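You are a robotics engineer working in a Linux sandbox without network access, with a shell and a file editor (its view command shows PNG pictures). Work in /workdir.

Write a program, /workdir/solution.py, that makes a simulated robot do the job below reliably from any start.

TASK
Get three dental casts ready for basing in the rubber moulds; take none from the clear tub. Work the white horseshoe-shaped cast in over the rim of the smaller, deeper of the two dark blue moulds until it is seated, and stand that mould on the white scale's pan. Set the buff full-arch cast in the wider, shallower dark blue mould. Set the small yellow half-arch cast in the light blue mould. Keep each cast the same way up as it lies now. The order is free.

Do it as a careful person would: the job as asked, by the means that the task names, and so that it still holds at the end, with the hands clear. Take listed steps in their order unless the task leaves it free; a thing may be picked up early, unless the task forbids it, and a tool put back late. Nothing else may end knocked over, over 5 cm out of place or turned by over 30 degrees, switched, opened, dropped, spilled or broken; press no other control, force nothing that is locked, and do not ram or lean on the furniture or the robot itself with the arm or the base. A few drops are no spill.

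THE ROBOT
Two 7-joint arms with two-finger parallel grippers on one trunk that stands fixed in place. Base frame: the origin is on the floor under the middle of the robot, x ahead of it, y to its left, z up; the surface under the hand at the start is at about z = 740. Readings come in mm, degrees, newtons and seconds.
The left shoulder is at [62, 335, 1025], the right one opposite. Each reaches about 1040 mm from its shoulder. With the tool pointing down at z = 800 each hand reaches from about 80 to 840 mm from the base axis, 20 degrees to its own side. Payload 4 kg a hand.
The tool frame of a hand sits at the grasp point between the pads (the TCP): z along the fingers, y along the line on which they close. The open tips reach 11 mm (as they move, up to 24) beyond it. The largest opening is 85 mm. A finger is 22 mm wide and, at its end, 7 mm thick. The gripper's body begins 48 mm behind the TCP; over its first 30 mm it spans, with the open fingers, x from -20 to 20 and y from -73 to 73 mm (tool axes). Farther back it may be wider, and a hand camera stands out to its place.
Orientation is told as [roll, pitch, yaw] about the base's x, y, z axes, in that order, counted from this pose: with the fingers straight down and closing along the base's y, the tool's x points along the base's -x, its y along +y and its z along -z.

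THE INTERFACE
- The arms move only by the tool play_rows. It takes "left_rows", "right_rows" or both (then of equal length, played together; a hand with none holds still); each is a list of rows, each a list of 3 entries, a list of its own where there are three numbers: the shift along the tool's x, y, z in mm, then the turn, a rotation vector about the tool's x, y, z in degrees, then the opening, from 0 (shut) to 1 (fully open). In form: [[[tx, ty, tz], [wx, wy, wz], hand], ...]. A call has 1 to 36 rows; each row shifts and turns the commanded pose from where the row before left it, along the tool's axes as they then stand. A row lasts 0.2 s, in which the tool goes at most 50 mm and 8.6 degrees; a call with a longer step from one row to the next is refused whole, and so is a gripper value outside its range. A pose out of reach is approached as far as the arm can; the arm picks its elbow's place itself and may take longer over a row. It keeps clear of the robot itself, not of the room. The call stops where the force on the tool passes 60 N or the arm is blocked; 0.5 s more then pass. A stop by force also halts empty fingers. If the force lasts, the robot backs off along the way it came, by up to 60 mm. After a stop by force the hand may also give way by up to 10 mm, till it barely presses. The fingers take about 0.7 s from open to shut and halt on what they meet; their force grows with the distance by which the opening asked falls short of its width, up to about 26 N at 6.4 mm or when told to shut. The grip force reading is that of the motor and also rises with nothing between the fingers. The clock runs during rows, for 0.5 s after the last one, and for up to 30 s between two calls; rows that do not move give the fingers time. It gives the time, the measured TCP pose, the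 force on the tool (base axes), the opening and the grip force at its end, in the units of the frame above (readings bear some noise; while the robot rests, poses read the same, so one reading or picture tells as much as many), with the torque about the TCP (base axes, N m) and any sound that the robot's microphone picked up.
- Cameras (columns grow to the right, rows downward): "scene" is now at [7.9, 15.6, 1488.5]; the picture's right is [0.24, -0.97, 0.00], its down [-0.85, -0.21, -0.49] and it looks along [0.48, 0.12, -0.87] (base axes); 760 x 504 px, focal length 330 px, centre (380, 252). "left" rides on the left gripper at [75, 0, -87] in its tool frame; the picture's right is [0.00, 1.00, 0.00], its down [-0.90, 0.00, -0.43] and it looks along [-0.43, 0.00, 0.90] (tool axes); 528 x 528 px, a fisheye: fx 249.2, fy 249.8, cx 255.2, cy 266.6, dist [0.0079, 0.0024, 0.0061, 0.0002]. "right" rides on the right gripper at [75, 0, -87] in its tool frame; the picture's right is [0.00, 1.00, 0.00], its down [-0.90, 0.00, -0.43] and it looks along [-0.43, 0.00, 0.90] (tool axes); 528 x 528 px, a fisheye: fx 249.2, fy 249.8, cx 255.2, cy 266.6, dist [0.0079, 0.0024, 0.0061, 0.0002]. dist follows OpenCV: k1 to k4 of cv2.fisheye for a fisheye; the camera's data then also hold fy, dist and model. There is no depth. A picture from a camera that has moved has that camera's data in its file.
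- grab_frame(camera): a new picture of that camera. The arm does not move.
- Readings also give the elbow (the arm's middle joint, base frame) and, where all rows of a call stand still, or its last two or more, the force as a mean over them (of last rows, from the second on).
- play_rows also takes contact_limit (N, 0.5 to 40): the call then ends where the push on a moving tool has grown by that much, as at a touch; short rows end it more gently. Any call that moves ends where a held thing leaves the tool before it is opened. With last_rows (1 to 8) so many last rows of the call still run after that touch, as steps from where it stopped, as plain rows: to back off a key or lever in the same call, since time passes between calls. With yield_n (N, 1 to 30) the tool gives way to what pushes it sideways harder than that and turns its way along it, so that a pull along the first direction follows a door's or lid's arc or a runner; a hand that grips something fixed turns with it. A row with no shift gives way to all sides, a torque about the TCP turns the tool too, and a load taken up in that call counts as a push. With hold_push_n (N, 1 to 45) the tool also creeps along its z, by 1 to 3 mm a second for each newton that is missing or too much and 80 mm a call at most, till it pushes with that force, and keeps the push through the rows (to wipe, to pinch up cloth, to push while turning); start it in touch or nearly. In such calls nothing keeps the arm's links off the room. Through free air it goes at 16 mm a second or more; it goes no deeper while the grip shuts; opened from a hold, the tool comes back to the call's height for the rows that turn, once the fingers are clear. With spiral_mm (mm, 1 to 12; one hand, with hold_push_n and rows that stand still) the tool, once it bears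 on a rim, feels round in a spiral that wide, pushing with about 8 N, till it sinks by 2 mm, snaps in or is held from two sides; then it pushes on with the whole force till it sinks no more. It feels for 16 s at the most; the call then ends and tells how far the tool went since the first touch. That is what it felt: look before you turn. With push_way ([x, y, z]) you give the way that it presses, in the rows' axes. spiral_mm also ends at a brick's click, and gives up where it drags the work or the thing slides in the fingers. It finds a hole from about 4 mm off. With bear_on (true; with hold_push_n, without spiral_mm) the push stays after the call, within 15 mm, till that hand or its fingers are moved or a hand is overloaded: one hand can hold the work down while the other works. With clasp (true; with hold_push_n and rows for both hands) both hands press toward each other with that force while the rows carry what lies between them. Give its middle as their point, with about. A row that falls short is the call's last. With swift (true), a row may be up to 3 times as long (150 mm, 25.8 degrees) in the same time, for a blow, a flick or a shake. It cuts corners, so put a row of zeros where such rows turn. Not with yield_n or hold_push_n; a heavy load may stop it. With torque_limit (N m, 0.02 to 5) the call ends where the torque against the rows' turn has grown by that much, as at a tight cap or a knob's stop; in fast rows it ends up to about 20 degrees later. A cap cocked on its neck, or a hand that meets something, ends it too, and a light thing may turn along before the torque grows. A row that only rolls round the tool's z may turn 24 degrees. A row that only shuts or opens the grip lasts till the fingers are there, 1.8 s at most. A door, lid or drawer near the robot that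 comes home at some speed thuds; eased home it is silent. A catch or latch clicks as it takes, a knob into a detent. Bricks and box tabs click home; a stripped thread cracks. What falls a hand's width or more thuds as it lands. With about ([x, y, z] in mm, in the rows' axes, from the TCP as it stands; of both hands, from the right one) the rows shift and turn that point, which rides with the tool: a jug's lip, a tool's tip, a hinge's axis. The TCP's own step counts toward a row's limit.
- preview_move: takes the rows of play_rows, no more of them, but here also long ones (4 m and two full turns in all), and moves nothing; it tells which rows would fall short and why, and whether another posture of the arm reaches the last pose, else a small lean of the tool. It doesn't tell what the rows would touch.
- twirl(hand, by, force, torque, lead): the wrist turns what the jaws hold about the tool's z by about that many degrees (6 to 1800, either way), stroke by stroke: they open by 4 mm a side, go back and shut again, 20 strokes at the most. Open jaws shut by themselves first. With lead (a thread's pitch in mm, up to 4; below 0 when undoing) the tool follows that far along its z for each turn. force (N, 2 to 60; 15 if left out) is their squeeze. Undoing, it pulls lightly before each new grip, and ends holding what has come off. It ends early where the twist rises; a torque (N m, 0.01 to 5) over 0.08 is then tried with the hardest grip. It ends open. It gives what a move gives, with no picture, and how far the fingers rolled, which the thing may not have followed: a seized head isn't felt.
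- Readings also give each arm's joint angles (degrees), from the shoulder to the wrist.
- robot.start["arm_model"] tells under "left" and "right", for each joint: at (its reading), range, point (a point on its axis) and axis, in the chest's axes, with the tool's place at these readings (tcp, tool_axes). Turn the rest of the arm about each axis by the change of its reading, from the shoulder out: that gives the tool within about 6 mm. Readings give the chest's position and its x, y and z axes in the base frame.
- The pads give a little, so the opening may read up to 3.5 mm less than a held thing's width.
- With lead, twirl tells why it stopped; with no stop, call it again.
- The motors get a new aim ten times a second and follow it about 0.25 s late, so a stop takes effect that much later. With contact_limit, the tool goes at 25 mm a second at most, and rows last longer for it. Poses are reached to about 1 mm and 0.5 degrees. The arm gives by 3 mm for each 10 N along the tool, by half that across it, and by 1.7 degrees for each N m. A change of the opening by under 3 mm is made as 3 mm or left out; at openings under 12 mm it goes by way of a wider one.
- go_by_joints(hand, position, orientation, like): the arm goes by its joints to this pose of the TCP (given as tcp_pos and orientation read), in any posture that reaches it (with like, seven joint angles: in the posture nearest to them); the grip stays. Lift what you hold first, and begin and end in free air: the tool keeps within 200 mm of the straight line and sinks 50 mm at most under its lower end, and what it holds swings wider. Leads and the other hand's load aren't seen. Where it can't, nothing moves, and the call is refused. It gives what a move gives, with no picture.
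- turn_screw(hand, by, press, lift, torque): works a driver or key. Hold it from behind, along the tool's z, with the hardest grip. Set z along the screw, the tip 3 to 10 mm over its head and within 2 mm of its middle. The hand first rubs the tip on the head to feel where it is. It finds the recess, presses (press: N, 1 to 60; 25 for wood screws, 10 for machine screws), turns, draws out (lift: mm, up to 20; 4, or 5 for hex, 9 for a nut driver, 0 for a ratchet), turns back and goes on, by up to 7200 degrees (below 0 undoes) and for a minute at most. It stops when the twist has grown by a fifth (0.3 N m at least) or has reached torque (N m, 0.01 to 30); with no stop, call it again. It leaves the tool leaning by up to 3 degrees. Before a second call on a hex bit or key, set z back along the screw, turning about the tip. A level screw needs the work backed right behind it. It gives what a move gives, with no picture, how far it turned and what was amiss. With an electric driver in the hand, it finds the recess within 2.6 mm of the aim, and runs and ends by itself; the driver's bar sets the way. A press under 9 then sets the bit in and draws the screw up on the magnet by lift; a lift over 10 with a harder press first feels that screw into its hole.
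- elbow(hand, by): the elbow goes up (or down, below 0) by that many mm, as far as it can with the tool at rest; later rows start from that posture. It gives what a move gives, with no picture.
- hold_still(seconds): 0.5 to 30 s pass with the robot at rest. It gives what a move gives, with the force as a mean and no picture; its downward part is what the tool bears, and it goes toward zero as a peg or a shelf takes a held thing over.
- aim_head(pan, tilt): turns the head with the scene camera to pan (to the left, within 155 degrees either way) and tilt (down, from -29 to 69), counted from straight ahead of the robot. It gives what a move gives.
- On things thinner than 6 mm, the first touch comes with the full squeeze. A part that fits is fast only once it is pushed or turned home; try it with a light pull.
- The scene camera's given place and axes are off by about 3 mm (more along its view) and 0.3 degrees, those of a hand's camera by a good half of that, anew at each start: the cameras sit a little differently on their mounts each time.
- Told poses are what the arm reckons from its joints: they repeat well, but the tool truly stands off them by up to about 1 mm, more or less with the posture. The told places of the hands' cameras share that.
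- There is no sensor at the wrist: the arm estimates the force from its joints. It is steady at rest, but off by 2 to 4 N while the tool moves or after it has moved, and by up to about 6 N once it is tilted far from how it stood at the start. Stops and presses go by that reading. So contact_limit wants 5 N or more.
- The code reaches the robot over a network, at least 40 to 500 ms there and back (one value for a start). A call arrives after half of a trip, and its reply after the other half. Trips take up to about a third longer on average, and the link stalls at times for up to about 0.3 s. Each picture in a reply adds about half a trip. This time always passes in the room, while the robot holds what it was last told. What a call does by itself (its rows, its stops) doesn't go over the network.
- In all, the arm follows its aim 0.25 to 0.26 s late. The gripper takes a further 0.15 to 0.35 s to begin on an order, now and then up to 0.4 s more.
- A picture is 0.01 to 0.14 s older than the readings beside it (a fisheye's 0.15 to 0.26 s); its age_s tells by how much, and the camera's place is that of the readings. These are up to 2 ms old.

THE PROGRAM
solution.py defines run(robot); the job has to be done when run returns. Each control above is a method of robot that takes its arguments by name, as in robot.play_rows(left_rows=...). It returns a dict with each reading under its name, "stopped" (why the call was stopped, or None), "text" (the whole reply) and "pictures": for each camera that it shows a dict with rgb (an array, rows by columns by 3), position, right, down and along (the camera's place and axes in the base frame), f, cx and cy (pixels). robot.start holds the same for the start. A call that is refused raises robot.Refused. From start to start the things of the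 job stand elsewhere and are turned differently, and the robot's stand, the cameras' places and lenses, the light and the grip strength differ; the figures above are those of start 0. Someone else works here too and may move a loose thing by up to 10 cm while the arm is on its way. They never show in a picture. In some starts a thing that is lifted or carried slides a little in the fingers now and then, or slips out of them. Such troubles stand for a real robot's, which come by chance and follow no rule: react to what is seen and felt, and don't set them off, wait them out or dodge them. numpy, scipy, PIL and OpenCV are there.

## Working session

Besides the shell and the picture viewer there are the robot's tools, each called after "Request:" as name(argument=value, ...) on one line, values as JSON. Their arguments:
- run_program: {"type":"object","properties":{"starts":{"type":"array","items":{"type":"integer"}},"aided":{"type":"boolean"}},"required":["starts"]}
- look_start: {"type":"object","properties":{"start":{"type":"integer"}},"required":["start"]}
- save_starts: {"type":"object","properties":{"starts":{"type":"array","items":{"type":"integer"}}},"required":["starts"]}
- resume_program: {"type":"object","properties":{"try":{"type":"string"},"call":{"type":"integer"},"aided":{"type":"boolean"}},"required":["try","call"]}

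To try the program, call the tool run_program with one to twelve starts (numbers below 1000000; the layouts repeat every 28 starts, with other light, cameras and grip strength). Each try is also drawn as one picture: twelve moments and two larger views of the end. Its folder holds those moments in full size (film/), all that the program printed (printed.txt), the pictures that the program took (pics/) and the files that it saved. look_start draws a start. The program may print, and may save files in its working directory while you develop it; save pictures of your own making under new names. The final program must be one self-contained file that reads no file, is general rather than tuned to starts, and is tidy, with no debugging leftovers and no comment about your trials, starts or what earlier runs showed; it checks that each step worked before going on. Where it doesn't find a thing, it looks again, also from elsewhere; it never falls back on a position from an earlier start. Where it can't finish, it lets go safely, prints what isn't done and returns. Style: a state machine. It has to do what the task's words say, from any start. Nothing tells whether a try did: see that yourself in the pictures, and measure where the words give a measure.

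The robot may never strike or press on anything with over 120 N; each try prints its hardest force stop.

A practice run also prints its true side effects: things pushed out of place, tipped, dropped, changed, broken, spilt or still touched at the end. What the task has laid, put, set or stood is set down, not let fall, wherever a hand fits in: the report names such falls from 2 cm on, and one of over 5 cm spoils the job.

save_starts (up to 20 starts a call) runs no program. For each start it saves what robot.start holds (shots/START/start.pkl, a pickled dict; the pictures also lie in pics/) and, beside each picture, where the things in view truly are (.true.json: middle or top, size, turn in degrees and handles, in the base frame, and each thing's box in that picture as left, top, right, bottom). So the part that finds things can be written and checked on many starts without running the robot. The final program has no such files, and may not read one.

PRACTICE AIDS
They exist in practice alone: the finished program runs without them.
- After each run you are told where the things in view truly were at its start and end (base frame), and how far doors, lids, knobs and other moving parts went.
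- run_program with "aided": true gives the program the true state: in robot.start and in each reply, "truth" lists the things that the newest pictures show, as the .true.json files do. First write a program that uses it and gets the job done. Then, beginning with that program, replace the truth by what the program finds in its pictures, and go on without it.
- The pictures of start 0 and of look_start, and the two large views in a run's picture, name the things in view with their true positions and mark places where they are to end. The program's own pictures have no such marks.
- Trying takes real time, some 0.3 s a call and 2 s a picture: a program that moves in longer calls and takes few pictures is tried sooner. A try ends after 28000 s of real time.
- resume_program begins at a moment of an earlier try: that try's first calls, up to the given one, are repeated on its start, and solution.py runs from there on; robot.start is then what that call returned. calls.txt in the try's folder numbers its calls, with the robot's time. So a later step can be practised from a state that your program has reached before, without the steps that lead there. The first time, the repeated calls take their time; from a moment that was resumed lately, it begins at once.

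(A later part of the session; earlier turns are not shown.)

```bash
cd /workdir; mkdir -p dev view; cat > dev/list.py <<'E'
import json,pickle,glob,sys
names=['white lower cast','buff upper cast','numbered yellow part cast','medium base former','large base former','small base former','kitchen scale pan','clear tub']
for s in range(28):
    try: d=pickle.load(open(f'shots/{s}/start.pkl','rb'))
    except: continue
    T={}
    for c in ['scene','left','right']:
        for t in json.load(open(f'shots/{s}/pics/000_{c}.true.json'))['things']:
            T.setdefault(t['name'],t)
    print(s,d['left_tcp_pos'],d['right_tcp_pos'],d['chest position'],d['head pan, tilt'],d['pictures']['scene']['position'],d['pictures']['scene']['f'])
    for n in names:
        t=T.get(n)
        print('    ',n,t and (t.get('centre',t.get('top')),t['size'],t['yaw'],t.get('tilt'),t.get('foot_top_z')))
    print('     others',[n for n in T if n not in names])
E
python3 dev/list.py
```

```text
0 [517.2, 446.7, 986.3] [532.8, -109.1, 993.4] [-0.0, 0.0, 1024.8] [13.7, 60.7] [   7.9   15.6 1488.5] 330.0
     white lower cast ([528.0, 259.0, 752.0], [70.0, 57.0, 24.0], -88.0, 0, [740.0, 764.0])
     buff upper cast ([623.0, 306.0, 754.0], [63.0, 60.0, 28.0], -78.0, 0, [740.0, 768.0])
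     numbered yellow part cast ([418.0, 309.0, 751.0], [36.0, 65.0, 22.0], -46.0, 0, [740.0, 762.0])
     medium base former ([535.0, 158.0, 754.0], [82.0, 75.0, 28.0], 111.0, 0, [740.0, 768.0])
     large base former ([735.0, -20.0, 750.0], [96.0, 88.0, 20.0], 105.0, 0, [740.0, 760.0])
     small base former ([372.0, 29.0, 756.0], [90.0, 68.0, 33.0], 99.0, 0, [740.0, 773.0])
     kitchen scale pan ([558.0, -200.0, 758.0], [146.0, 140.0], -90.0, None, None)
     clear tub ([603.0, 466.0, 774.0], [152.0, 116.0, 69.0], -147.0, 0, [740.0, 809.0])
     others ['blue impression tray', 'white cast scrap', 'yellow cast scrap', 'buff cast scrap', 'green putty bite block']
1 [464.8, 348.7, 1013.5] [527.5, -129.2, 1001.8] [0.1, -0.1, 1024.7] [-5.8, 52.2] [  18.6   -7.6 1499.1] 344.2
     white lower cast ([775.0, 327.0, 752.0], [70.0, 57.0, 24.0], -1.0, 0, [740.0, 764.0])
     buff upper cast ([527.0, 286.0, 754.0], [63.0, 60.0, 28.0], 151.0, 0, [740.0, 768.0])
     numbered yellow part cast ([492.0, 79.0, 751.0], [36.0, 65.0, 22.0], -46.0, 0, [740.0, 762.0])
     medium base former ([643.0, 156.0, 754.0], [82.0, 75.0, 28.0], -92.0, 0, [740.0, 768.0])
     large base former ([707.0, 24.0, 750.0], [96.0, 88.0, 20.0], -103.0, 0, [740.0, 760.0])
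     small base former ([559.0, -14.0, 756.0], [90.0, 68.0, 33.0], 179.0, 0, [740.0, 773.0])
     kitchen scale pan ([658.0, -200.0, 758.0], [146.0, 140.0], -90.0, None, None)
     clear tub None
     others ['hollow printed model', 'kitchen scale tare button', 'kitchen scale', 'printed arch model', 'white cast scrap', 'yellow cast scrap', 'blue impression tray', 'buff cast scrap']
2 [539.7, 443.4, 960.8] [529.9, -119.4, 993.7] [-0.1, -0.0, 1024.6] [2.8, 48.6] [  22.2    3.8 1503.9] 338.0
     white lower cast ([457.0, 288.0, 752.0], [70.0, 57.0, 24.0], 8.0, 0, [740.0, 764.0])
     buff upper cast ([716.0, 255.0, 754.0], [63.0, 60.0, 28.0], 154.0, 0, [740.0, 768.0])
     numbered yellow part cast ([346.0, 244.0, 751.0], [36.0, 65.0, 22.0], 175.0, 0, [740.0, 762.0])
     medium base former ([589.0, 180.0, 754.0], [82.0, 75.0, 28.0], -97.0, 0, [740.0, 768.0])
     large base former ([541.0, 68.0, 750.0], [96.0, 88.0, 20.0], -178.0, 0, [740.0, 760.0])
     small base former ([355.0, 57.0, 756.0], [90.0, 68.0, 33.0], 30.0, 0, [740.0, 773.0])
     kitchen scale pan ([558.0, -150.0, 758.0], [146.0, 140.0], -90.0, None, None)
     clear tub ([604.0, 515.0, 774.0], [152.0, 116.0, 69.0], -148.0, 0, [740.0, 809.0])
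     others ['yellow cast scrap', 'blue impression tray', 'white cast scrap', 'buff cast scrap', 'yellow upper cast']
3 [508.9, 342.5, 976.6] [528.4, -124.3, 996.2] [0.0, -0.2, 1024.8] [21.3, 57.4] [   8.8   25.3 1492.5] 365.5
     white lower cast ([479.0, 309.0, 752.0], [70.0, 57.0, 24.0], 54.0, 0, [740.0, 764.0])
     buff upper cast ([729.0, 122.0, 754.0], [63.0, 60.0, 28.0], -167.0, 0, [740.0, 768.0])
     numbered yellow part cast ([587.0, 223.0, 751.0], [36.0, 65.0, 22.0], 39.0, 0, [740.0, 762.0])
     medium base former ([791.0, 244.0, 754.0], [82.0, 75.0, 28.0], 22.0, 0, [740.0, 768.0])
     large base former ([888.0, 21.0, 750.0], [96.0, 88.0, 20.0], 73.0, 0, [740.0, 760.0])
     small base former ([603.0, 62.0, 756.0], [90.0, 68.0, 33.0], -105.0, 0, [740.0, 773.0])
     kitchen scale pan ([658.0, -150.0, 758.0], [146.0, 140.0], -90.0, None, None)
     clear tub None
     others ['hollow printed model', 'kitchen scale tare button', 'kitchen scale', 'white cast scrap', 'yellow cast scrap', 'printed arch model', 'yellow upper cast', 'blue impression tray']
4 [517.3, 352.7, 964.0] [534.5, -101.1, 1014.6] [0.0, 0.1, 1024.7] [17.2, 58.7] [   9.1   20.2 1490.9] 324.4
     white lower cast ([572.0, 240.0, 752.0], [70.0, 57.0, 24.0], -69.0, 0, [740.0, 764.0])
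     buff upper cast ([763.0, 292.0, 754.0], [63.0, 60.0, 28.0], -80.0, 0, [740.0, 768.0])
     numbered yellow part cast ([407.0, 124.0, 751.0], [36.0, 65.0, 22.0], 49.0, 0, [740.0, 762.0])
     medium base former ([636.0, 120.0, 754.0], [82.0, 75.0, 28.0], 64.0, 0, [740.0, 768.0])
     large base former ([578.0, -37.0, 750.0], [96.0, 88.0, 20.0], 14.0, 0, [740.0, 760.0])
     small base former ([378.0, -133.0, 756.0], [90.0, 68.0, 33.0], 97.0, 0, [740.0, 773.0])
     kitchen scale pan ([608.0, -200.0, 758.0], [146.0, 140.0], -90.0, None, None)
     clear tub None
     others ['hollow printed model', 'white cast scrap', 'yellow cast scrap', 'blue impression tray', 'yellow upper cast', 'buff cast scrap']
5 [530.9, 333.2, 988.2] [535.2, -99.5, 958.0] [-0.0, 0.0, 1024.8] [-17.1, 61.3] [   6.3  -19.1 1487.9] 291.2
     white lower cast ([616.0, 159.0, 752.0], [70.0, 57.0, 24.0], -16.0, 0, [740.0, 764.0])
     buff upper cast ([760.0, 268.0, 754.0], [63.0, 60.0, 28.0], 26.0, 0, [740.0, 768.0])
     numbered yellow part cast ([413.0, 83.0, 751.0], [36.0, 65.0, 22.0], -61.0, 0, [740.0, 762.0])
     medium base former ([460.0, 233.0, 754.0], [82.0, 75.0, 28.0], -9.0, 0, [740.0, 768.0])
     large base former ([793.0, -91.0, 750.0], [96.0, 88.0, 20.0], 71.0, 0, [740.0, 760.0])
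     small base former ([397.0, -73.0, 756.0], [90.0, 68.0, 33.0], 3.0, 0, [740.0, 773.0])
     kitchen scale pan ([608.0, -200.0, 758.0], [146.0, 140.0], -90.0, None, None)
     clear tub None
     others ['kitchen scale', 'hollow printed model', 'kitchen scale tare button', 'yellow cast scrap', 'white cast scrap', 'blue impression tray', 'yellow upper cast', 'buff cast scrap']
6 [532.9, 391.7, 970.9] [512.4, -180.8, 1044.2] [-0.0, -0.1, 1024.6] [-5.3, 62.2] [   7.9   -5.8 1486.9] 329.5
     white lower cast ([602.0, 245.0, 752.0], [70.0, 57.0, 24.0], -34.0, 0, [740.0, 764.0])
     buff upper cast ([761.0, 264.0, 754.0], [63.0, 60.0, 28.0], 179.0, 0, [740.0, 768.0])
     numbered yellow part cast ([454.0, 118.0, 751.0], [36.0, 65.0, 22.0], 130.0, 0, [740.0, 762.0])
     medium base former ([401.0, 262.0, 754.0], [82.0, 75.0, 28.0], -177.0, 0, [740.0, 768.0])
     large base former ([592.0, -62.0, 750.0], [96.0, 88.0, 20.0], -6.0, 0, [740.0, 760.0])
     small base former ([397.0, -201.0, 756.0], [90.0, 68.0, 33.0], 15.0, 0, [740.0, 773.0])
     kitchen scale pan ([608.0, -250.0, 758.0], [146.0, 140.0], -90.0, None, None)
     clear tub None
     others ['white cast scrap', 'blue impression tray', 'yellow cast scrap', 'buff cast scrap', 'hollow printed model', 'printed arch model']
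7 [451.3, 303.3, 1038.6] [448.5, -102.7, 1064.3] [0.1, 0.1, 1025.0] [-14.8, 50.1] [  18.4  -19.6 1501.8] 287.0
     white lower cast ([428.0, 223.0, 752.0], [70.0, 57.0, 24.0], 145.0, 0, [740.0, 764.0])
     buff upper cast ([643.0, 318.0, 754.0], [63.0, 60.0, 28.0], 157.0, 0, [740.0, 768.0])
     numbered yellow part cast ([381.0, 116.0, 751.0], [36.0, 65.0, 22.0], -115.0, 0, [740.0, 762.0])
     medium base former ([539.0, 154.0, 754.0], [82.0, 75.0, 28.0], -86.0, 0, [740.0, 768.0])
     large base former ([665.0, 29.0, 750.0], [96.0, 88.0, 20.0], 152.0, 0, [740.0, 760.0])
     small base former ([479.0, 8.0, 756.0], [90.0, 68.0, 33.0], -25.0, 0, [740.0, 773.0])
     kitchen scale pan ([608.0, -200.0, 758.0], [146.0, 140.0], -90.0, None, None)
     clear tub None
     others ['hollow printed model', 'white cast scrap', 'kitchen scale tare button', 'yellow cast scrap', 'printed arch model', 'kitchen scale', 'blue impression tray', 'yellow upper cast']
8 [488.9, 237.5, 1007.0] [440.4, -133.5, 1059.1] [-0.1, 0.1, 1024.8] [11.0, 46.7] [  22.5   15.2 1506.4] 347.6
     white lower cast ([543.0, 257.0, 752.0], [70.0, 57.0, 24.0], -104.0, 0, [740.0, 764.0])
     buff upper cast ([797.0, 295.0, 754.0], [63.0, 60.0, 28.0], -142.0, 0, [740.0, 768.0])
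     numbered yellow part cast ([449.0, 40.0, 751.0], [36.0, 65.0, 22.0], -71.0, 0, [740.0, 762.0])
     medium base former ([640.0, 139.0, 754.0], [82.0, 75.0, 28.0], -17.0, 0, [740.0, 768.0])
     large base former ([811.0, -26.0, 750.0], [96.0, 88.0, 20.0], -112.0, 0, [740.0, 760.0])
     small base former ([628.0, 13.0, 756.0], [90.0, 68.0, 33.0], 120.0, 0, [740.0, 773.0])
     kitchen scale pan ([658.0, -200.0, 758.0], [146.0, 140.0], -90.0, None, None)
     clear tub None
     others ['hollow printed model', 'kitchen scale tare button', 'white cast scrap', 'yellow cast scrap', 'kitchen scale', 'printed arch model', 'yellow upper cast', 'blue impression tray']
9 [513.4, 359.3, 964.0] [533.2, -101.8, 971.2] [-0.1, -0.1, 1024.9] [-6.3, 64.3] [   5.2   -6.8 1484.5] 338.5
     white lower cast ([418.0, 274.0, 752.0], [70.0, 57.0, 24.0], 64.0, 0, [740.0, 764.0])
     buff upper cast ([792.0, 404.0, 754.0], [63.0, 60.0, 28.0], -87.0, 0, [740.0, 768.0])
     numbered yellow part cast ([522.0, 247.0, 751.0], [36.0, 65.0, 22.0], 20.0, 0, [740.0, 762.0])
     medium base former ([571.0, 134.0, 754.0], [82.0, 75.0, 28.0], 175.0, 0, [740.0, 768.0])
     large base former ([701.0, -29.0, 750.0], [96.0, 88.0, 20.0], 56.0, 0, [740.0, 760.0])
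     small base former ([365.0, 25.0, 756.0], [90.0, 68.0, 33.0], 160.0, 0, [740.0, 773.0])
     kitchen scale pan ([558.0, -200.0, 758.0], [146.0, 140.0], -90.0, None, None)
     clear tub None
     others ['yellow cast scrap', 'white cast scrap', 'blue impression tray', 'yellow upper cast', 'buff cast scrap', 'hollow printed model', 'kitchen scale']
10 [489.2, 392.4, 1044.6] [375.9, -14.4, 998.5] [-0.1, 0.0, 1025.0] [14.2, 52.9] [  16.    18.2 1498.1] 395.1
     white lower cast ([564.0, 365.0, 752.0], [70.0, 57.0, 24.0], 3.0, 0, [740.0, 764.0])
     buff upper cast ([797.0, 350.0, 754.0], [63.0, 60.0, 28.0], -37.0, 0, [740.0, 768.0])
     numbered yellow part cast ([375.0, 310.0, 751.0], [36.0, 65.0, 22.0], -81.0, 0, [740.0, 762.0])
     medium base former ([467.0, 209.0, 754.0], [82.0, 75.0, 28.0], -1.0, 0, [740.0, 768.0])
     large base former ([865.0, -23.0, 750.0], [96.0, 88.0, 20.0], 170.0, 0, [740.0, 760.0])
     small base former ([455.0, 67.0, 756.0], [90.0, 68.0, 33.0], -104.0, 0, [740.0, 773.0])
     kitchen scale pan ([608.0, -150.0, 758.0], [146.0, 140.0], -90.0, None, None)
     clear tub None
     others ['hollow printed model', 'white cast scrap', 'yellow cast scrap', 'blue impression tray', 'kitchen scale tare button', 'buff cast scrap', 'printed arch model', 'yellow upper cast']
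11 [459.2, 346.0, 1033.9] [536.8, -86.5, 959.0] [0.2, 0.0, 1024.9] [10.3, 57.3] [  12.5   12.5 1492.5] 392.6
     white lower cast ([476.0, 329.0, 752.0], [70.0, 57.0, 24.0], -86.0, 0, [740.0, 764.0])
     buff upper cast ([738.0, 322.0, 754.0], [63.0, 60.0, 28.0], 132.0, 0, [740.0, 768.0])
     numbered yellow part cast ([397.0, 283.0, 751.0], [36.0, 65.0, 22.0], -167.0, 0, [740.0, 762.0])
     medium base former ([626.0, 219.0, 754.0], [82.0, 75.0, 28.0], 132.0, 0, [740.0, 768.0])
     large base former ([773.0, -18.0, 750.0], [96.0, 88.0, 20.0], -107.0, 0, [740.0, 760.0])
     small base former ([518.0, 63.0, 756.0], [90.0, 68.0, 33.0], -29.0, 0, [740.0, 773.0])
     kitchen scale pan ([608.0, -150.0, 758.0], [146.0, 140.0], -90.0, None, None)
     clear tub None
     others ['kitchen scale', 'kitchen scale tare button', 'hollow printed model', 'white cast scrap', 'yellow cast scrap', 'blue impression tray', 'printed arch model', 'yellow upper cast']
12 [488.8, 236.7, 1035.8] [505.4, -200.3, 1048.1] [-0.1, 0.1, 1024.9] [-5.2, 54.1] [  16.7   -6.6 1496.6] 305.3
     white lower cast ([610.0, 173.0, 752.0], [70.0, 57.0, 24.0], -57.0, 0, [740.0, 764.0])
     buff upper cast ([821.0, 383.0, 754.0], [63.0, 60.0, 28.0], 77.0, 0, [740.0, 768.0])
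     numbered yellow part cast ([667.0, 7.0, 751.0], [36.0, 65.0, 22.0], 110.0, 0, [740.0, 762.0])
     medium base former ([415.0, 121.0, 754.0], [82.0, 75.0, 28.0], 38.0, 0, [740.0, 768.0])
     large base former ([412.0, -67.0, 750.0], [96.0, 88.0, 20.0], -103.0, 0, [740.0, 760.0])
     small base former ([535.0, -66.0, 756.0], [90.0, 68.0, 33.0], 135.0, 0, [740.0, 773.0])
     kitchen scale pan ([608.0, -250.0, 758.0], [146.0, 140.0], -90.0, None, None)
     clear tub None
     others ['hollow printed model', 'kitchen scale tare button', 'kitchen scale', 'yellow cast scrap', 'white cast scrap', 'blue impression tray', 'yellow upper cast', 'buff cast scrap']
13 [481.2, 252.6, 1013.5] [514.1, -177.9, 1020.6] [-0.0, -0.0, 1024.9] [-2.7, 50.8] [  20.2   -3.5 1500.9] 376.8
     white lower cast ([452.0, 88.0, 752.0], [70.0, 57.0, 24.0], 156.0, 0, [740.0, 764.0])
     buff upper cast ([841.0, 88.0, 754.0], [63.0, 60.0, 28.0], -97.0, 0, [740.0, 768.0])
     numbered yellow part cast ([363.0, 323.0, 751.0], [36.0, 65.0, 22.0], 29.0, 0, [740.0, 762.0])
     medium base former ([576.0, 98.0, 754.0], [82.0, 75.0, 28.0], 154.0, 0, [740.0, 768.0])
     large base former ([801.0, -11.0, 750.0], [96.0, 88.0, 20.0], 9.0, 0, [740.0, 760.0])
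     small base former ([626.0, -39.0, 756.0], [90.0, 68.0, 33.0], -95.0, 0, [740.0, 773.0])
     kitchen scale pan ([558.0, -200.0, 758.0], [146.0, 140.0], -90.0, None, None)
     clear tub None
     others ['kitchen scale', 'kitchen scale tare button', 'hollow printed model', 'yellow cast scrap', 'white cast scrap', 'blue impression tray', 'yellow upper cast', 'buff cast scrap']
14 [460.5, 348.7, 1032.1] [536.4, -88.6, 974.7] [0.1, 0.1, 1024.7] [16.0, 50.3] [  17.7   21.2 1501.5] 357.7
     white lower cast ([683.0, 204.0, 752.0], [70.0, 57.0, 24.0], 47.0, 0, [740.0, 764.0])
     buff upper cast ([833.0, 216.0, 754.0], [63.0, 60.0, 28.0], -140.0, 0, [740.0, 768.0])
     numbered yellow part cast ([529.0, 151.0, 751.0], [36.0, 65.0, 22.0], -48.0, 0, [740.0, 762.0])
     medium base former ([508.0, 250.0, 754.0], [82.0, 75.0, 28.0], -16.0, 0, [740.0, 768.0])
     large base former ([643.0, 26.0, 750.0], [96.0, 88.0, 20.0], -135.0, 0, [740.0, 760.0])
     small base former ([485.0, -3.0, 756.0], [90.0, 68.0, 33.0], -66.0, 0, [740.0, 773.0])
     kitchen scale pan ([658.0, -200.0, 758.0], [146.0, 140.0], -90.0, None, None)
     clear tub None
     others ['kitchen scale', 'kitchen scale tare button', 'hollow printed model', 'printed arch model', 'white cast scrap', 'yellow cast scrap', 'blue impression tray', 'buff cast scrap']
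15 [500.0, 377.7, 1001.1] [373.2, -46.4, 1056.1] [-0.0, 0.0, 1025.1] [21.1, 51.5] [  14.6   27.1 1499.9] 377.2
     white lower cast ([650.0, 181.0, 752.0], [70.0, 57.0, 24.0], -20.0, 0, [740.0, 764.0])
     buff upper cast ([824.0, 161.0, 754.0], [63.0, 60.0, 28.0], 80.0, 0, [740.0, 768.0])
     numbered yellow part cast ([549.0, 258.0, 751.0], [36.0, 65.0, 22.0], 97.0, 0, [740.0, 762.0])
     medium base former ([368.0, 219.0, 754.0], [82.0, 75.0, 28.0], 45.0, 0, [740.0, 768.0])
     large base former ([538.0, 57.0, 750.0], [96.0, 88.0, 20.0], 70.0, 0, [740.0, 760.0])
     small base former ([395.0, 77.0, 756.0], [90.0, 68.0, 33.0], -71.0, 0, [740.0, 773.0])
     kitchen scale pan ([558.0, -150.0, 758.0], [146.0, 140.0], -90.0, None, None)
     clear tub ([604.0, 515.0, 774.0], [152.0, 116.0, 69.0], -148.0, 0, [740.0, 809.0])
     others ['yellow cast scrap', 'white cast scrap', 'hollow printed model', 'blue impression tray', 'yellow upper cast', 'buff cast scrap']
16 [492.3, 363.5, 1051.8] [530.6, -113.9, 994.1] [0.2, 0.2, 1024.8] [-1.7, 62.0] [   8.3   -1.9 1487. ] 292.1
     white lower cast ([683.0, 274.0, 752.0], [70.0, 57.0, 24.0], -59.0, 0, [740.0, 764.0])
     buff upper cast ([468.0, 280.0, 754.0], [63.0, 60.0, 28.0], -15.0, 0, [740.0, 768.0])
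     numbered yellow part cast ([450.0, 140.0, 751.0], [36.0, 65.0, 22.0], 136.0, 0, [740.0, 762.0])
     medium base former ([377.0, 283.0, 754.0], [82.0, 75.0, 28.0], -88.0, 0, [740.0, 768.0])
     large base former ([668.0, 77.0, 750.0], [96.0, 88.0, 20.0], -92.0, 0, [740.0, 760.0])
     small base former ([457.0, 4.0, 756.0], [90.0, 68.0, 33.0], -164.0, 0, [740.0, 773.0])
     kitchen scale pan ([608.0, -150.0, 758.0], [146.0, 140.0], -90.0, None, None)
     clear tub None
     others ['kitchen scale', 'kitchen scale tare button', 'hollow printed model', 'yellow cast scrap', 'white cast scrap', 'blue impression tray', 'yellow upper cast', 'buff cast scrap']
17 [487.1, 365.3, 1063.4] [451.3, -88.6, 1035.5] [0.1, 0.1, 1024.8] [-3.6, 45.4] [  24.9   -5.  1508.4] 345.4
     white lower cast ([490.0, 195.0, 752.0], [70.0, 57.0, 24.0], 147.0, 0, [740.0, 764.0])
     buff upper cast ([760.0, 290.0, 754.0], [63.0, 60.0, 28.0], -55.0, 0, [740.0, 768.0])
     numbered yellow part cast ([461.0, 333.0, 751.0], [36.0, 65.0, 22.0], -111.0, 0, [740.0, 762.0])
     medium base former ([637.0, 135.0, 754.0], [82.0, 75.0, 28.0], 174.0, 0, [740.0, 768.0])
     large base former ([796.0, -65.0, 750.0], [96.0, 88.0, 20.0], -112.0, 0, [740.0, 760.0])
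     small base former ([602.0, -33.0, 756.0], [90.0, 68.0, 33.0], 29.0, 0, [740.0, 773.0])
     kitchen scale pan ([608.0, -200.0, 758.0], [146.0, 140.0], -90.0, None, None)
     clear tub None
     others ['hollow printed model', 'kitchen scale tare button', 'white cast scrap', 'yellow cast scrap', 'kitchen scale', 'blue impression tray', 'printed arch model']
18 [543.3, 513.8, 991.4] [458.7, -31.0, 985.4] [-0.1, -0.0, 1024.7] [11.2, 53.9] [  15.9   14.3 1496.8] 390.5
     white lower cast ([461.0, 345.0, 752.0], [70.0, 57.0, 24.0], 138.0, 0, [740.0, 764.0])
     buff upper cast ([602.0, 356.0, 754.0], [63.0, 60.0, 28.0], 5.0, 0, [740.0, 768.0])
     numbered yellow part cast ([416.0, 205.0, 751.0], [36.0, 65.0, 22.0], 176.0, 0, [740.0, 762.0])
     medium base former ([519.0, 200.0, 754.0], [82.0, 75.0, 28.0], 87.0, 0, [740.0, 768.0])
     large base former ([800.0, -77.0, 750.0], [96.0, 88.0, 20.0], 146.0, 0, [740.0, 760.0])
     small base former ([409.0, 59.0, 756.0], [90.0, 68.0, 33.0], -91.0, 0, [740.0, 773.0])
     kitchen scale pan ([558.0, -150.0, 758.0], [146.0, 140.0], -90.0, None, None)
     clear tub ([604.0, 515.0, 774.0], [152.0, 116.0, 69.0], -148.0, 0, [740.0, 809.0])
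     others ['blue impression tray', 'yellow cast scrap', 'white cast scrap', 'buff cast scrap']
19 [442.8, 315.3, 1043.5] [373.9, -40.0, 1035.4] [0.1, -0.1, 1024.7] [-0.9, 55.6] [ 1.5500e+01 -1.1000e+00  1.4946e+03] 373.4
     white lower cast ([382.0, 226.0, 752.0], [70.0, 57.0, 24.0], 78.0, 0, [740.0, 764.0])
     buff upper cast ([652.0, 327.0, 754.0], [63.0, 60.0, 28.0], -86.0, 0, [740.0, 768.0])
     numbered yellow part cast ([472.0, 172.0, 751.0], [36.0, 65.0, 22.0], 172.0, 0, [740.0, 762.0])
     medium base former ([511.0, 316.0, 754.0], [82.0, 75.0, 28.0], 173.0, 0, [740.0, 768.0])
     large base former ([811.0, -124.0, 750.0], [96.0, 88.0, 20.0], 59.0, 0, [740.0, 760.0])
     small base former ([388.0, -87.0, 756.0], [90.0, 68.0, 33.0], -71.0, 0, [740.0, 773.0])
     kitchen scale pan ([608.0, -200.0, 758.0], [146.0, 140.0], -90.0, None, None)
     clear tub None
     others ['hollow printed model', 'white cast scrap', 'printed arch model', 'yellow cast scrap', 'blue impression tray', 'yellow upper cast']
20 [494.4, 317.1, 998.6] [449.0, -99.3, 1050.0] [0.0, 0.0, 1024.9] [-2.1, 60.8] [   9.7   -2.4 1488.4] 346.1
     white lower cast ([620.0, 305.0, 752.0], [70.0, 57.0, 24.0], 128.0, 0, [740.0, 764.0])
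     buff upper cast ([446.0, 279.0, 754.0], [63.0, 60.0, 28.0], 112.0, 0, [740.0, 768.0])
     numbered yellow part cast ([563.0, 77.0, 751.0], [36.0, 65.0, 22.0], -150.0, 0, [740.0, 762.0])
     medium base former ([738.0, 223.0, 754.0], [82.0, 75.0, 28.0], -104.0, 0, [740.0, 768.0])
     large base former ([737.0, -33.0, 750.0], [96.0, 88.0, 20.0], 92.0, 0, [740.0, 760.0])
     small base former ([386.0, -173.0, 756.0], [90.0, 68.0, 33.0], 65.0, 0, [740.0, 773.0])
     kitchen scale pan ([608.0, -200.0, 758.0], [146.0, 140.0], -90.0, None, None)
     clear tub None
     others ['hollow printed model', 'white cast scrap', 'yellow cast scrap', 'blue impression tray', 'yellow upper cast', 'buff cast scrap', 'printed arch model']
21 [457.6, 292.4, 1042.0] [528.4, -125.8, 973.7] [0.1, 0.2, 1024.8] [21.5, 59.0] [   7.1   24.9 1490.6] 321.3
     white lower cast ([461.0, 320.0, 752.0], [70.0, 57.0, 24.0], 169.0, 0, [740.0, 764.0])
     buff upper cast ([792.0, 224.0, 754.0], [63.0, 60.0, 28.0], -118.0, 0, [740.0, 768.0])
     numbered yellow part cast ([669.0, 126.0, 751.0], [36.0, 65.0, 22.0], -2.0, 0, [740.0, 762.0])
     medium base former ([391.0, 226.0, 754.0], [82.0, 75.0, 28.0], -86.0, 0, [740.0, 768.0])
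     large base former ([679.0, -16.0, 750.0], [96.0, 88.0, 20.0], -172.0, 0, [740.0, 760.0])
     small base former ([511.0, -26.0, 756.0], [90.0, 68.0, 33.0], -46.0, 0, [740.0, 773.0])
     kitchen scale pan ([608.0, -200.0, 758.0], [146.0, 140.0], -90.0, None, None)
     clear tub None
     others ['kitchen scale', 'kitchen scale tare button', 'hollow printed model', 'white cast scrap', 'yellow cast scrap', 'blue impression tray', 'printed arch model', 'yellow upper cast']
22 [540.1, 319.6, 956.8] [529.5, -122.8, 982.9] [0.1, -0.0, 1024.8] [-7.3, 59.9] [  10.2   -8.5 1489.5] 306.8
     white lower cast ([520.0, 271.0, 752.0], [70.0, 57.0, 24.0], -134.0, 0, [740.0, 764.0])
     buff upper cast ([840.0, 334.0, 754.0], [63.0, 60.0, 28.0], -126.0, 0, [740.0, 768.0])
     numbered yellow part cast ([666.0, 316.0, 751.0], [36.0, 65.0, 22.0], -35.0, 0, [740.0, 762.0])
     medium base former ([657.0, 180.0, 754.0], [82.0, 75.0, 28.0], 87.0, 0, [740.0, 768.0])
     large base former ([834.0, 28.0, 750.0], [96.0, 88.0, 20.0], -84.0, 0, [740.0, 760.0])
     small base former ([441.0, -98.0, 756.0], [90.0, 68.0, 33.0], -25.0, 0, [740.0, 773.0])
     kitchen scale pan ([658.0, -150.0, 758.0], [146.0, 140.0], -90.0, None, None)
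     clear tub None
     others ['kitchen scale tare button', 'hollow printed model', 'kitchen scale', 'yellow cast scrap', 'white cast scrap', 'yellow upper cast', 'blue impression tray', 'buff cast scrap']
23 [506.9, 195.9, 1047.4] [487.6, -239.2, 1024.6] [0.1, 0.1, 1024.9] [-12.8, 50.4] [  18.7  -17.  1501.4] 347.3
     white lower cast ([658.0, 109.0, 752.0], [70.0, 57.0, 24.0], 7.0, 0, [740.0, 764.0])
     buff upper cast ([804.0, 176.0, 754.0], [63.0, 60.0, 28.0], -55.0, 0, [740.0, 768.0])
     numbered yellow part cast ([455.0, 149.0, 751.0], [36.0, 65.0, 22.0], 169.0, 0, [740.0, 762.0])
     medium base former ([549.0, 120.0, 754.0], [82.0, 75.0, 28.0], 40.0, 0, [740.0, 768.0])
     large base former ([820.0, -169.0, 750.0], [96.0, 88.0, 20.0], -124.0, 0, [740.0, 760.0])
     small base former ([457.0, -73.0, 756.0], [90.0, 68.0, 33.0], 86.0, 0, [740.0, 773.0])
     kitchen scale pan ([608.0, -250.0, 758.0], [146.0, 140.0], -90.0, None, None)
     clear tub None
     others ['kitchen scale tare button', 'kitchen scale', 'hollow printed model', 'yellow cast scrap', 'white cast scrap', 'blue impression tray', 'yellow upper cast', 'buff cast scrap']
24 [481.0, 253.2, 1027.5] [534.5, -98.0, 970.0] [-0.0, -0.1, 1024.8] [3.6, 52.6] [  18.4    4.6 1498.5] 380.0
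     white lower cast ([427.0, 234.0, 752.0], [70.0, 57.0, 24.0], -109.0, 0, [740.0, 764.0])
     buff upper cast ([856.0, 389.0, 754.0], [63.0, 60.0, 28.0], -74.0, 0, [740.0, 768.0])
     numbered yellow part cast ([598.0, 155.0, 751.0], [36.0, 65.0, 22.0], 160.0, 0, [740.0, 762.0])
     medium base former ([743.0, 133.0, 754.0], [82.0, 75.0, 28.0], -167.0, 0, [740.0, 768.0])
     large base former ([565.0, -36.0, 750.0], [96.0, 88.0, 20.0], -20.0, 0, [740.0, 760.0])
     small base former ([448.0, -145.0, 756.0], [90.0, 68.0, 33.0], 7.0, 0, [740.0, 773.0])
     kitchen scale pan ([658.0, -200.0, 758.0], [146.0, 140.0], -90.0, None, None)
     clear tub None
     others ['kitchen scale', 'kitchen scale tare button', 'hollow printed model', 'white cast scrap', 'yellow cast scrap', 'printed arch model', 'yellow upper cast', 'blue impression tray']
25 [569.6, 479.9, 966.7] [447.9, -105.1, 1058.2] [0.1, 0.0, 1024.8] [3.9, 53.4] [  17.6    5.  1497.5] 383.7
     white lower cast ([526.0, 302.0, 752.0], [70.0, 57.0, 24.0], 25.0, 0, [740.0, 764.0])
     buff upper cast ([805.0, 422.0, 754.0], [63.0, 60.0, 28.0], -37.0, 0, [740.0, 768.0])
     numbered yellow part cast ([330.0, 300.0, 751.0], [36.0, 65.0, 22.0], -24.0, 0, [740.0, 762.0])
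     medium base former ([639.0, 195.0, 754.0], [82.0, 75.0, 28.0], 150.0, 0, [740.0, 768.0])
     large base former ([762.0, -74.0, 750.0], [96.0, 88.0, 20.0], 73.0, 0, [740.0, 760.0])
     small base former ([445.0, 71.0, 756.0], [90.0, 68.0, 33.0], -168.0, 0, [740.0, 773.0])
     kitchen scale pan ([558.0, -150.0, 758.0], [146.0, 140.0], -90.0, None, None)
     clear tub ([604.0, 515.0, 774.0], [152.0, 116.0, 69.0], -148.0, 0, [740.0, 809.0])
     others ['blue impression tray', 'yellow cast scrap', 'white cast scrap', 'buff cast scrap']
26 [572.9, 255.0, 965.2] [511.5, -184.7, 1006.7] [-0.1, 0.0, 1024.7] [2.8, 39.8] [  29.1    4.2 1516.4] 296.4
     white lower cast ([644.0, 186.0, 752.0], [70.0, 57.0, 24.0], 169.0, 0, [740.0, 764.0])
     buff upper cast ([873.0, 323.0, 754.0], [63.0, 60.0, 28.0], 129.0, 0, [740.0, 768.0])
     numbered yellow part cast ([621.0, 88.0, 751.0], [36.0, 65.0, 22.0], 22.0, 0, [740.0, 762.0])
     medium base former ([475.0, 164.0, 754.0], [82.0, 75.0, 28.0], -80.0, 0, [740.0, 768.0])
     large base former ([882.0, -115.0, 750.0], [96.0, 88.0, 20.0], 58.0, 0, [740.0, 760.0])
     small base former ([485.0, -59.0, 756.0], [90.0, 68.0, 33.0], -123.0, 0, [740.0, 773.0])
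     kitchen scale pan ([658.0, -250.0, 758.0], [146.0, 140.0], -90.0, None, None)
     clear tub ([704.0, 415.0, 774.0], [152.0, 116.0, 69.0], -148.0, 0, [740.0, 809.0])
     others ['hollow printed model', 'yellow cast scrap', 'white cast scrap', 'blue impression tray', 'yellow upper cast', 'kitchen scale tare button', 'buff cast scrap']
27 [524.5, 344.4, 1001.9] [373.2, -46.1, 1034.3] [0.0, 0.3, 1024.8] [11.7, 55.5] [  14.2   14.4 1494.8] 298.9
     white lower cast ([397.0, 54.0, 752.0], [70.0, 57.0, 24.0], 27.0, 0, [740.0, 764.0])
     buff upper cast ([754.0, 246.0, 754.0], [63.0, 60.0, 28.0], 152.0, 0, [740.0, 768.0])
     numbered yellow part cast ([504.0, 233.0, 751.0], [36.0, 65.0, 22.0], -55.0, 0, [740.0, 762.0])
     medium base former ([378.0, 299.0, 754.0], [82.0, 75.0, 28.0], -127.0, 0, [740.0, 768.0])
     large base former ([517.0, 13.0, 750.0], [96.0, 88.0, 20.0], 141.0, 0, [740.0, 760.0])
     small base former ([361.0, -83.0, 756.0], [90.0, 68.0, 33.0], -42.0, 0, [740.0, 773.0])
     kitchen scale pan ([558.0, -200.0, 758.0], [146.0, 140.0], -90.0, None, None)
     clear tub ([603.0, 466.0, 774.0], [152.0, 116.0, 69.0], -147.0, 0, [740.0, 809.0])
     others ['yellow cast scrap', 'blue impression tray', 'white cast scrap', 'yellow upper cast', 'buff cast scrap', 'hollow printed model']
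```

```bash
cd /workdir; cat > dev/mont.py <<'E'
import cv2,numpy as np,sys
def m(cam,ss,name,cols=2,sc=1):
    ims=[cv2.imread(f'shots/{s}/pics/000_{cam}.png') for s in ss]
    for s,i in zip(ss,ims): cv2.putText(i,str(s),(5,20),0,0.7,(0,255,255),2)
    rows=[np.hstack(ims[i:i+cols]) for i in range(0,len(ims),cols)]
    cv2.imwrite(f'view/{name}.png',cv2.resize(np.vstack(rows),None,fx=sc,fy=sc,interpolation=cv2.INTER_CUBIC))
m('scene',[1,2,3,4,5,6],'sc1')
m('left',[1,2,3,4,5,6],'l1',3)
m('right',[1,2,3,4,5,6],'r1',3)
E
python3 dev/mont.py
```

```text
(no output)
```

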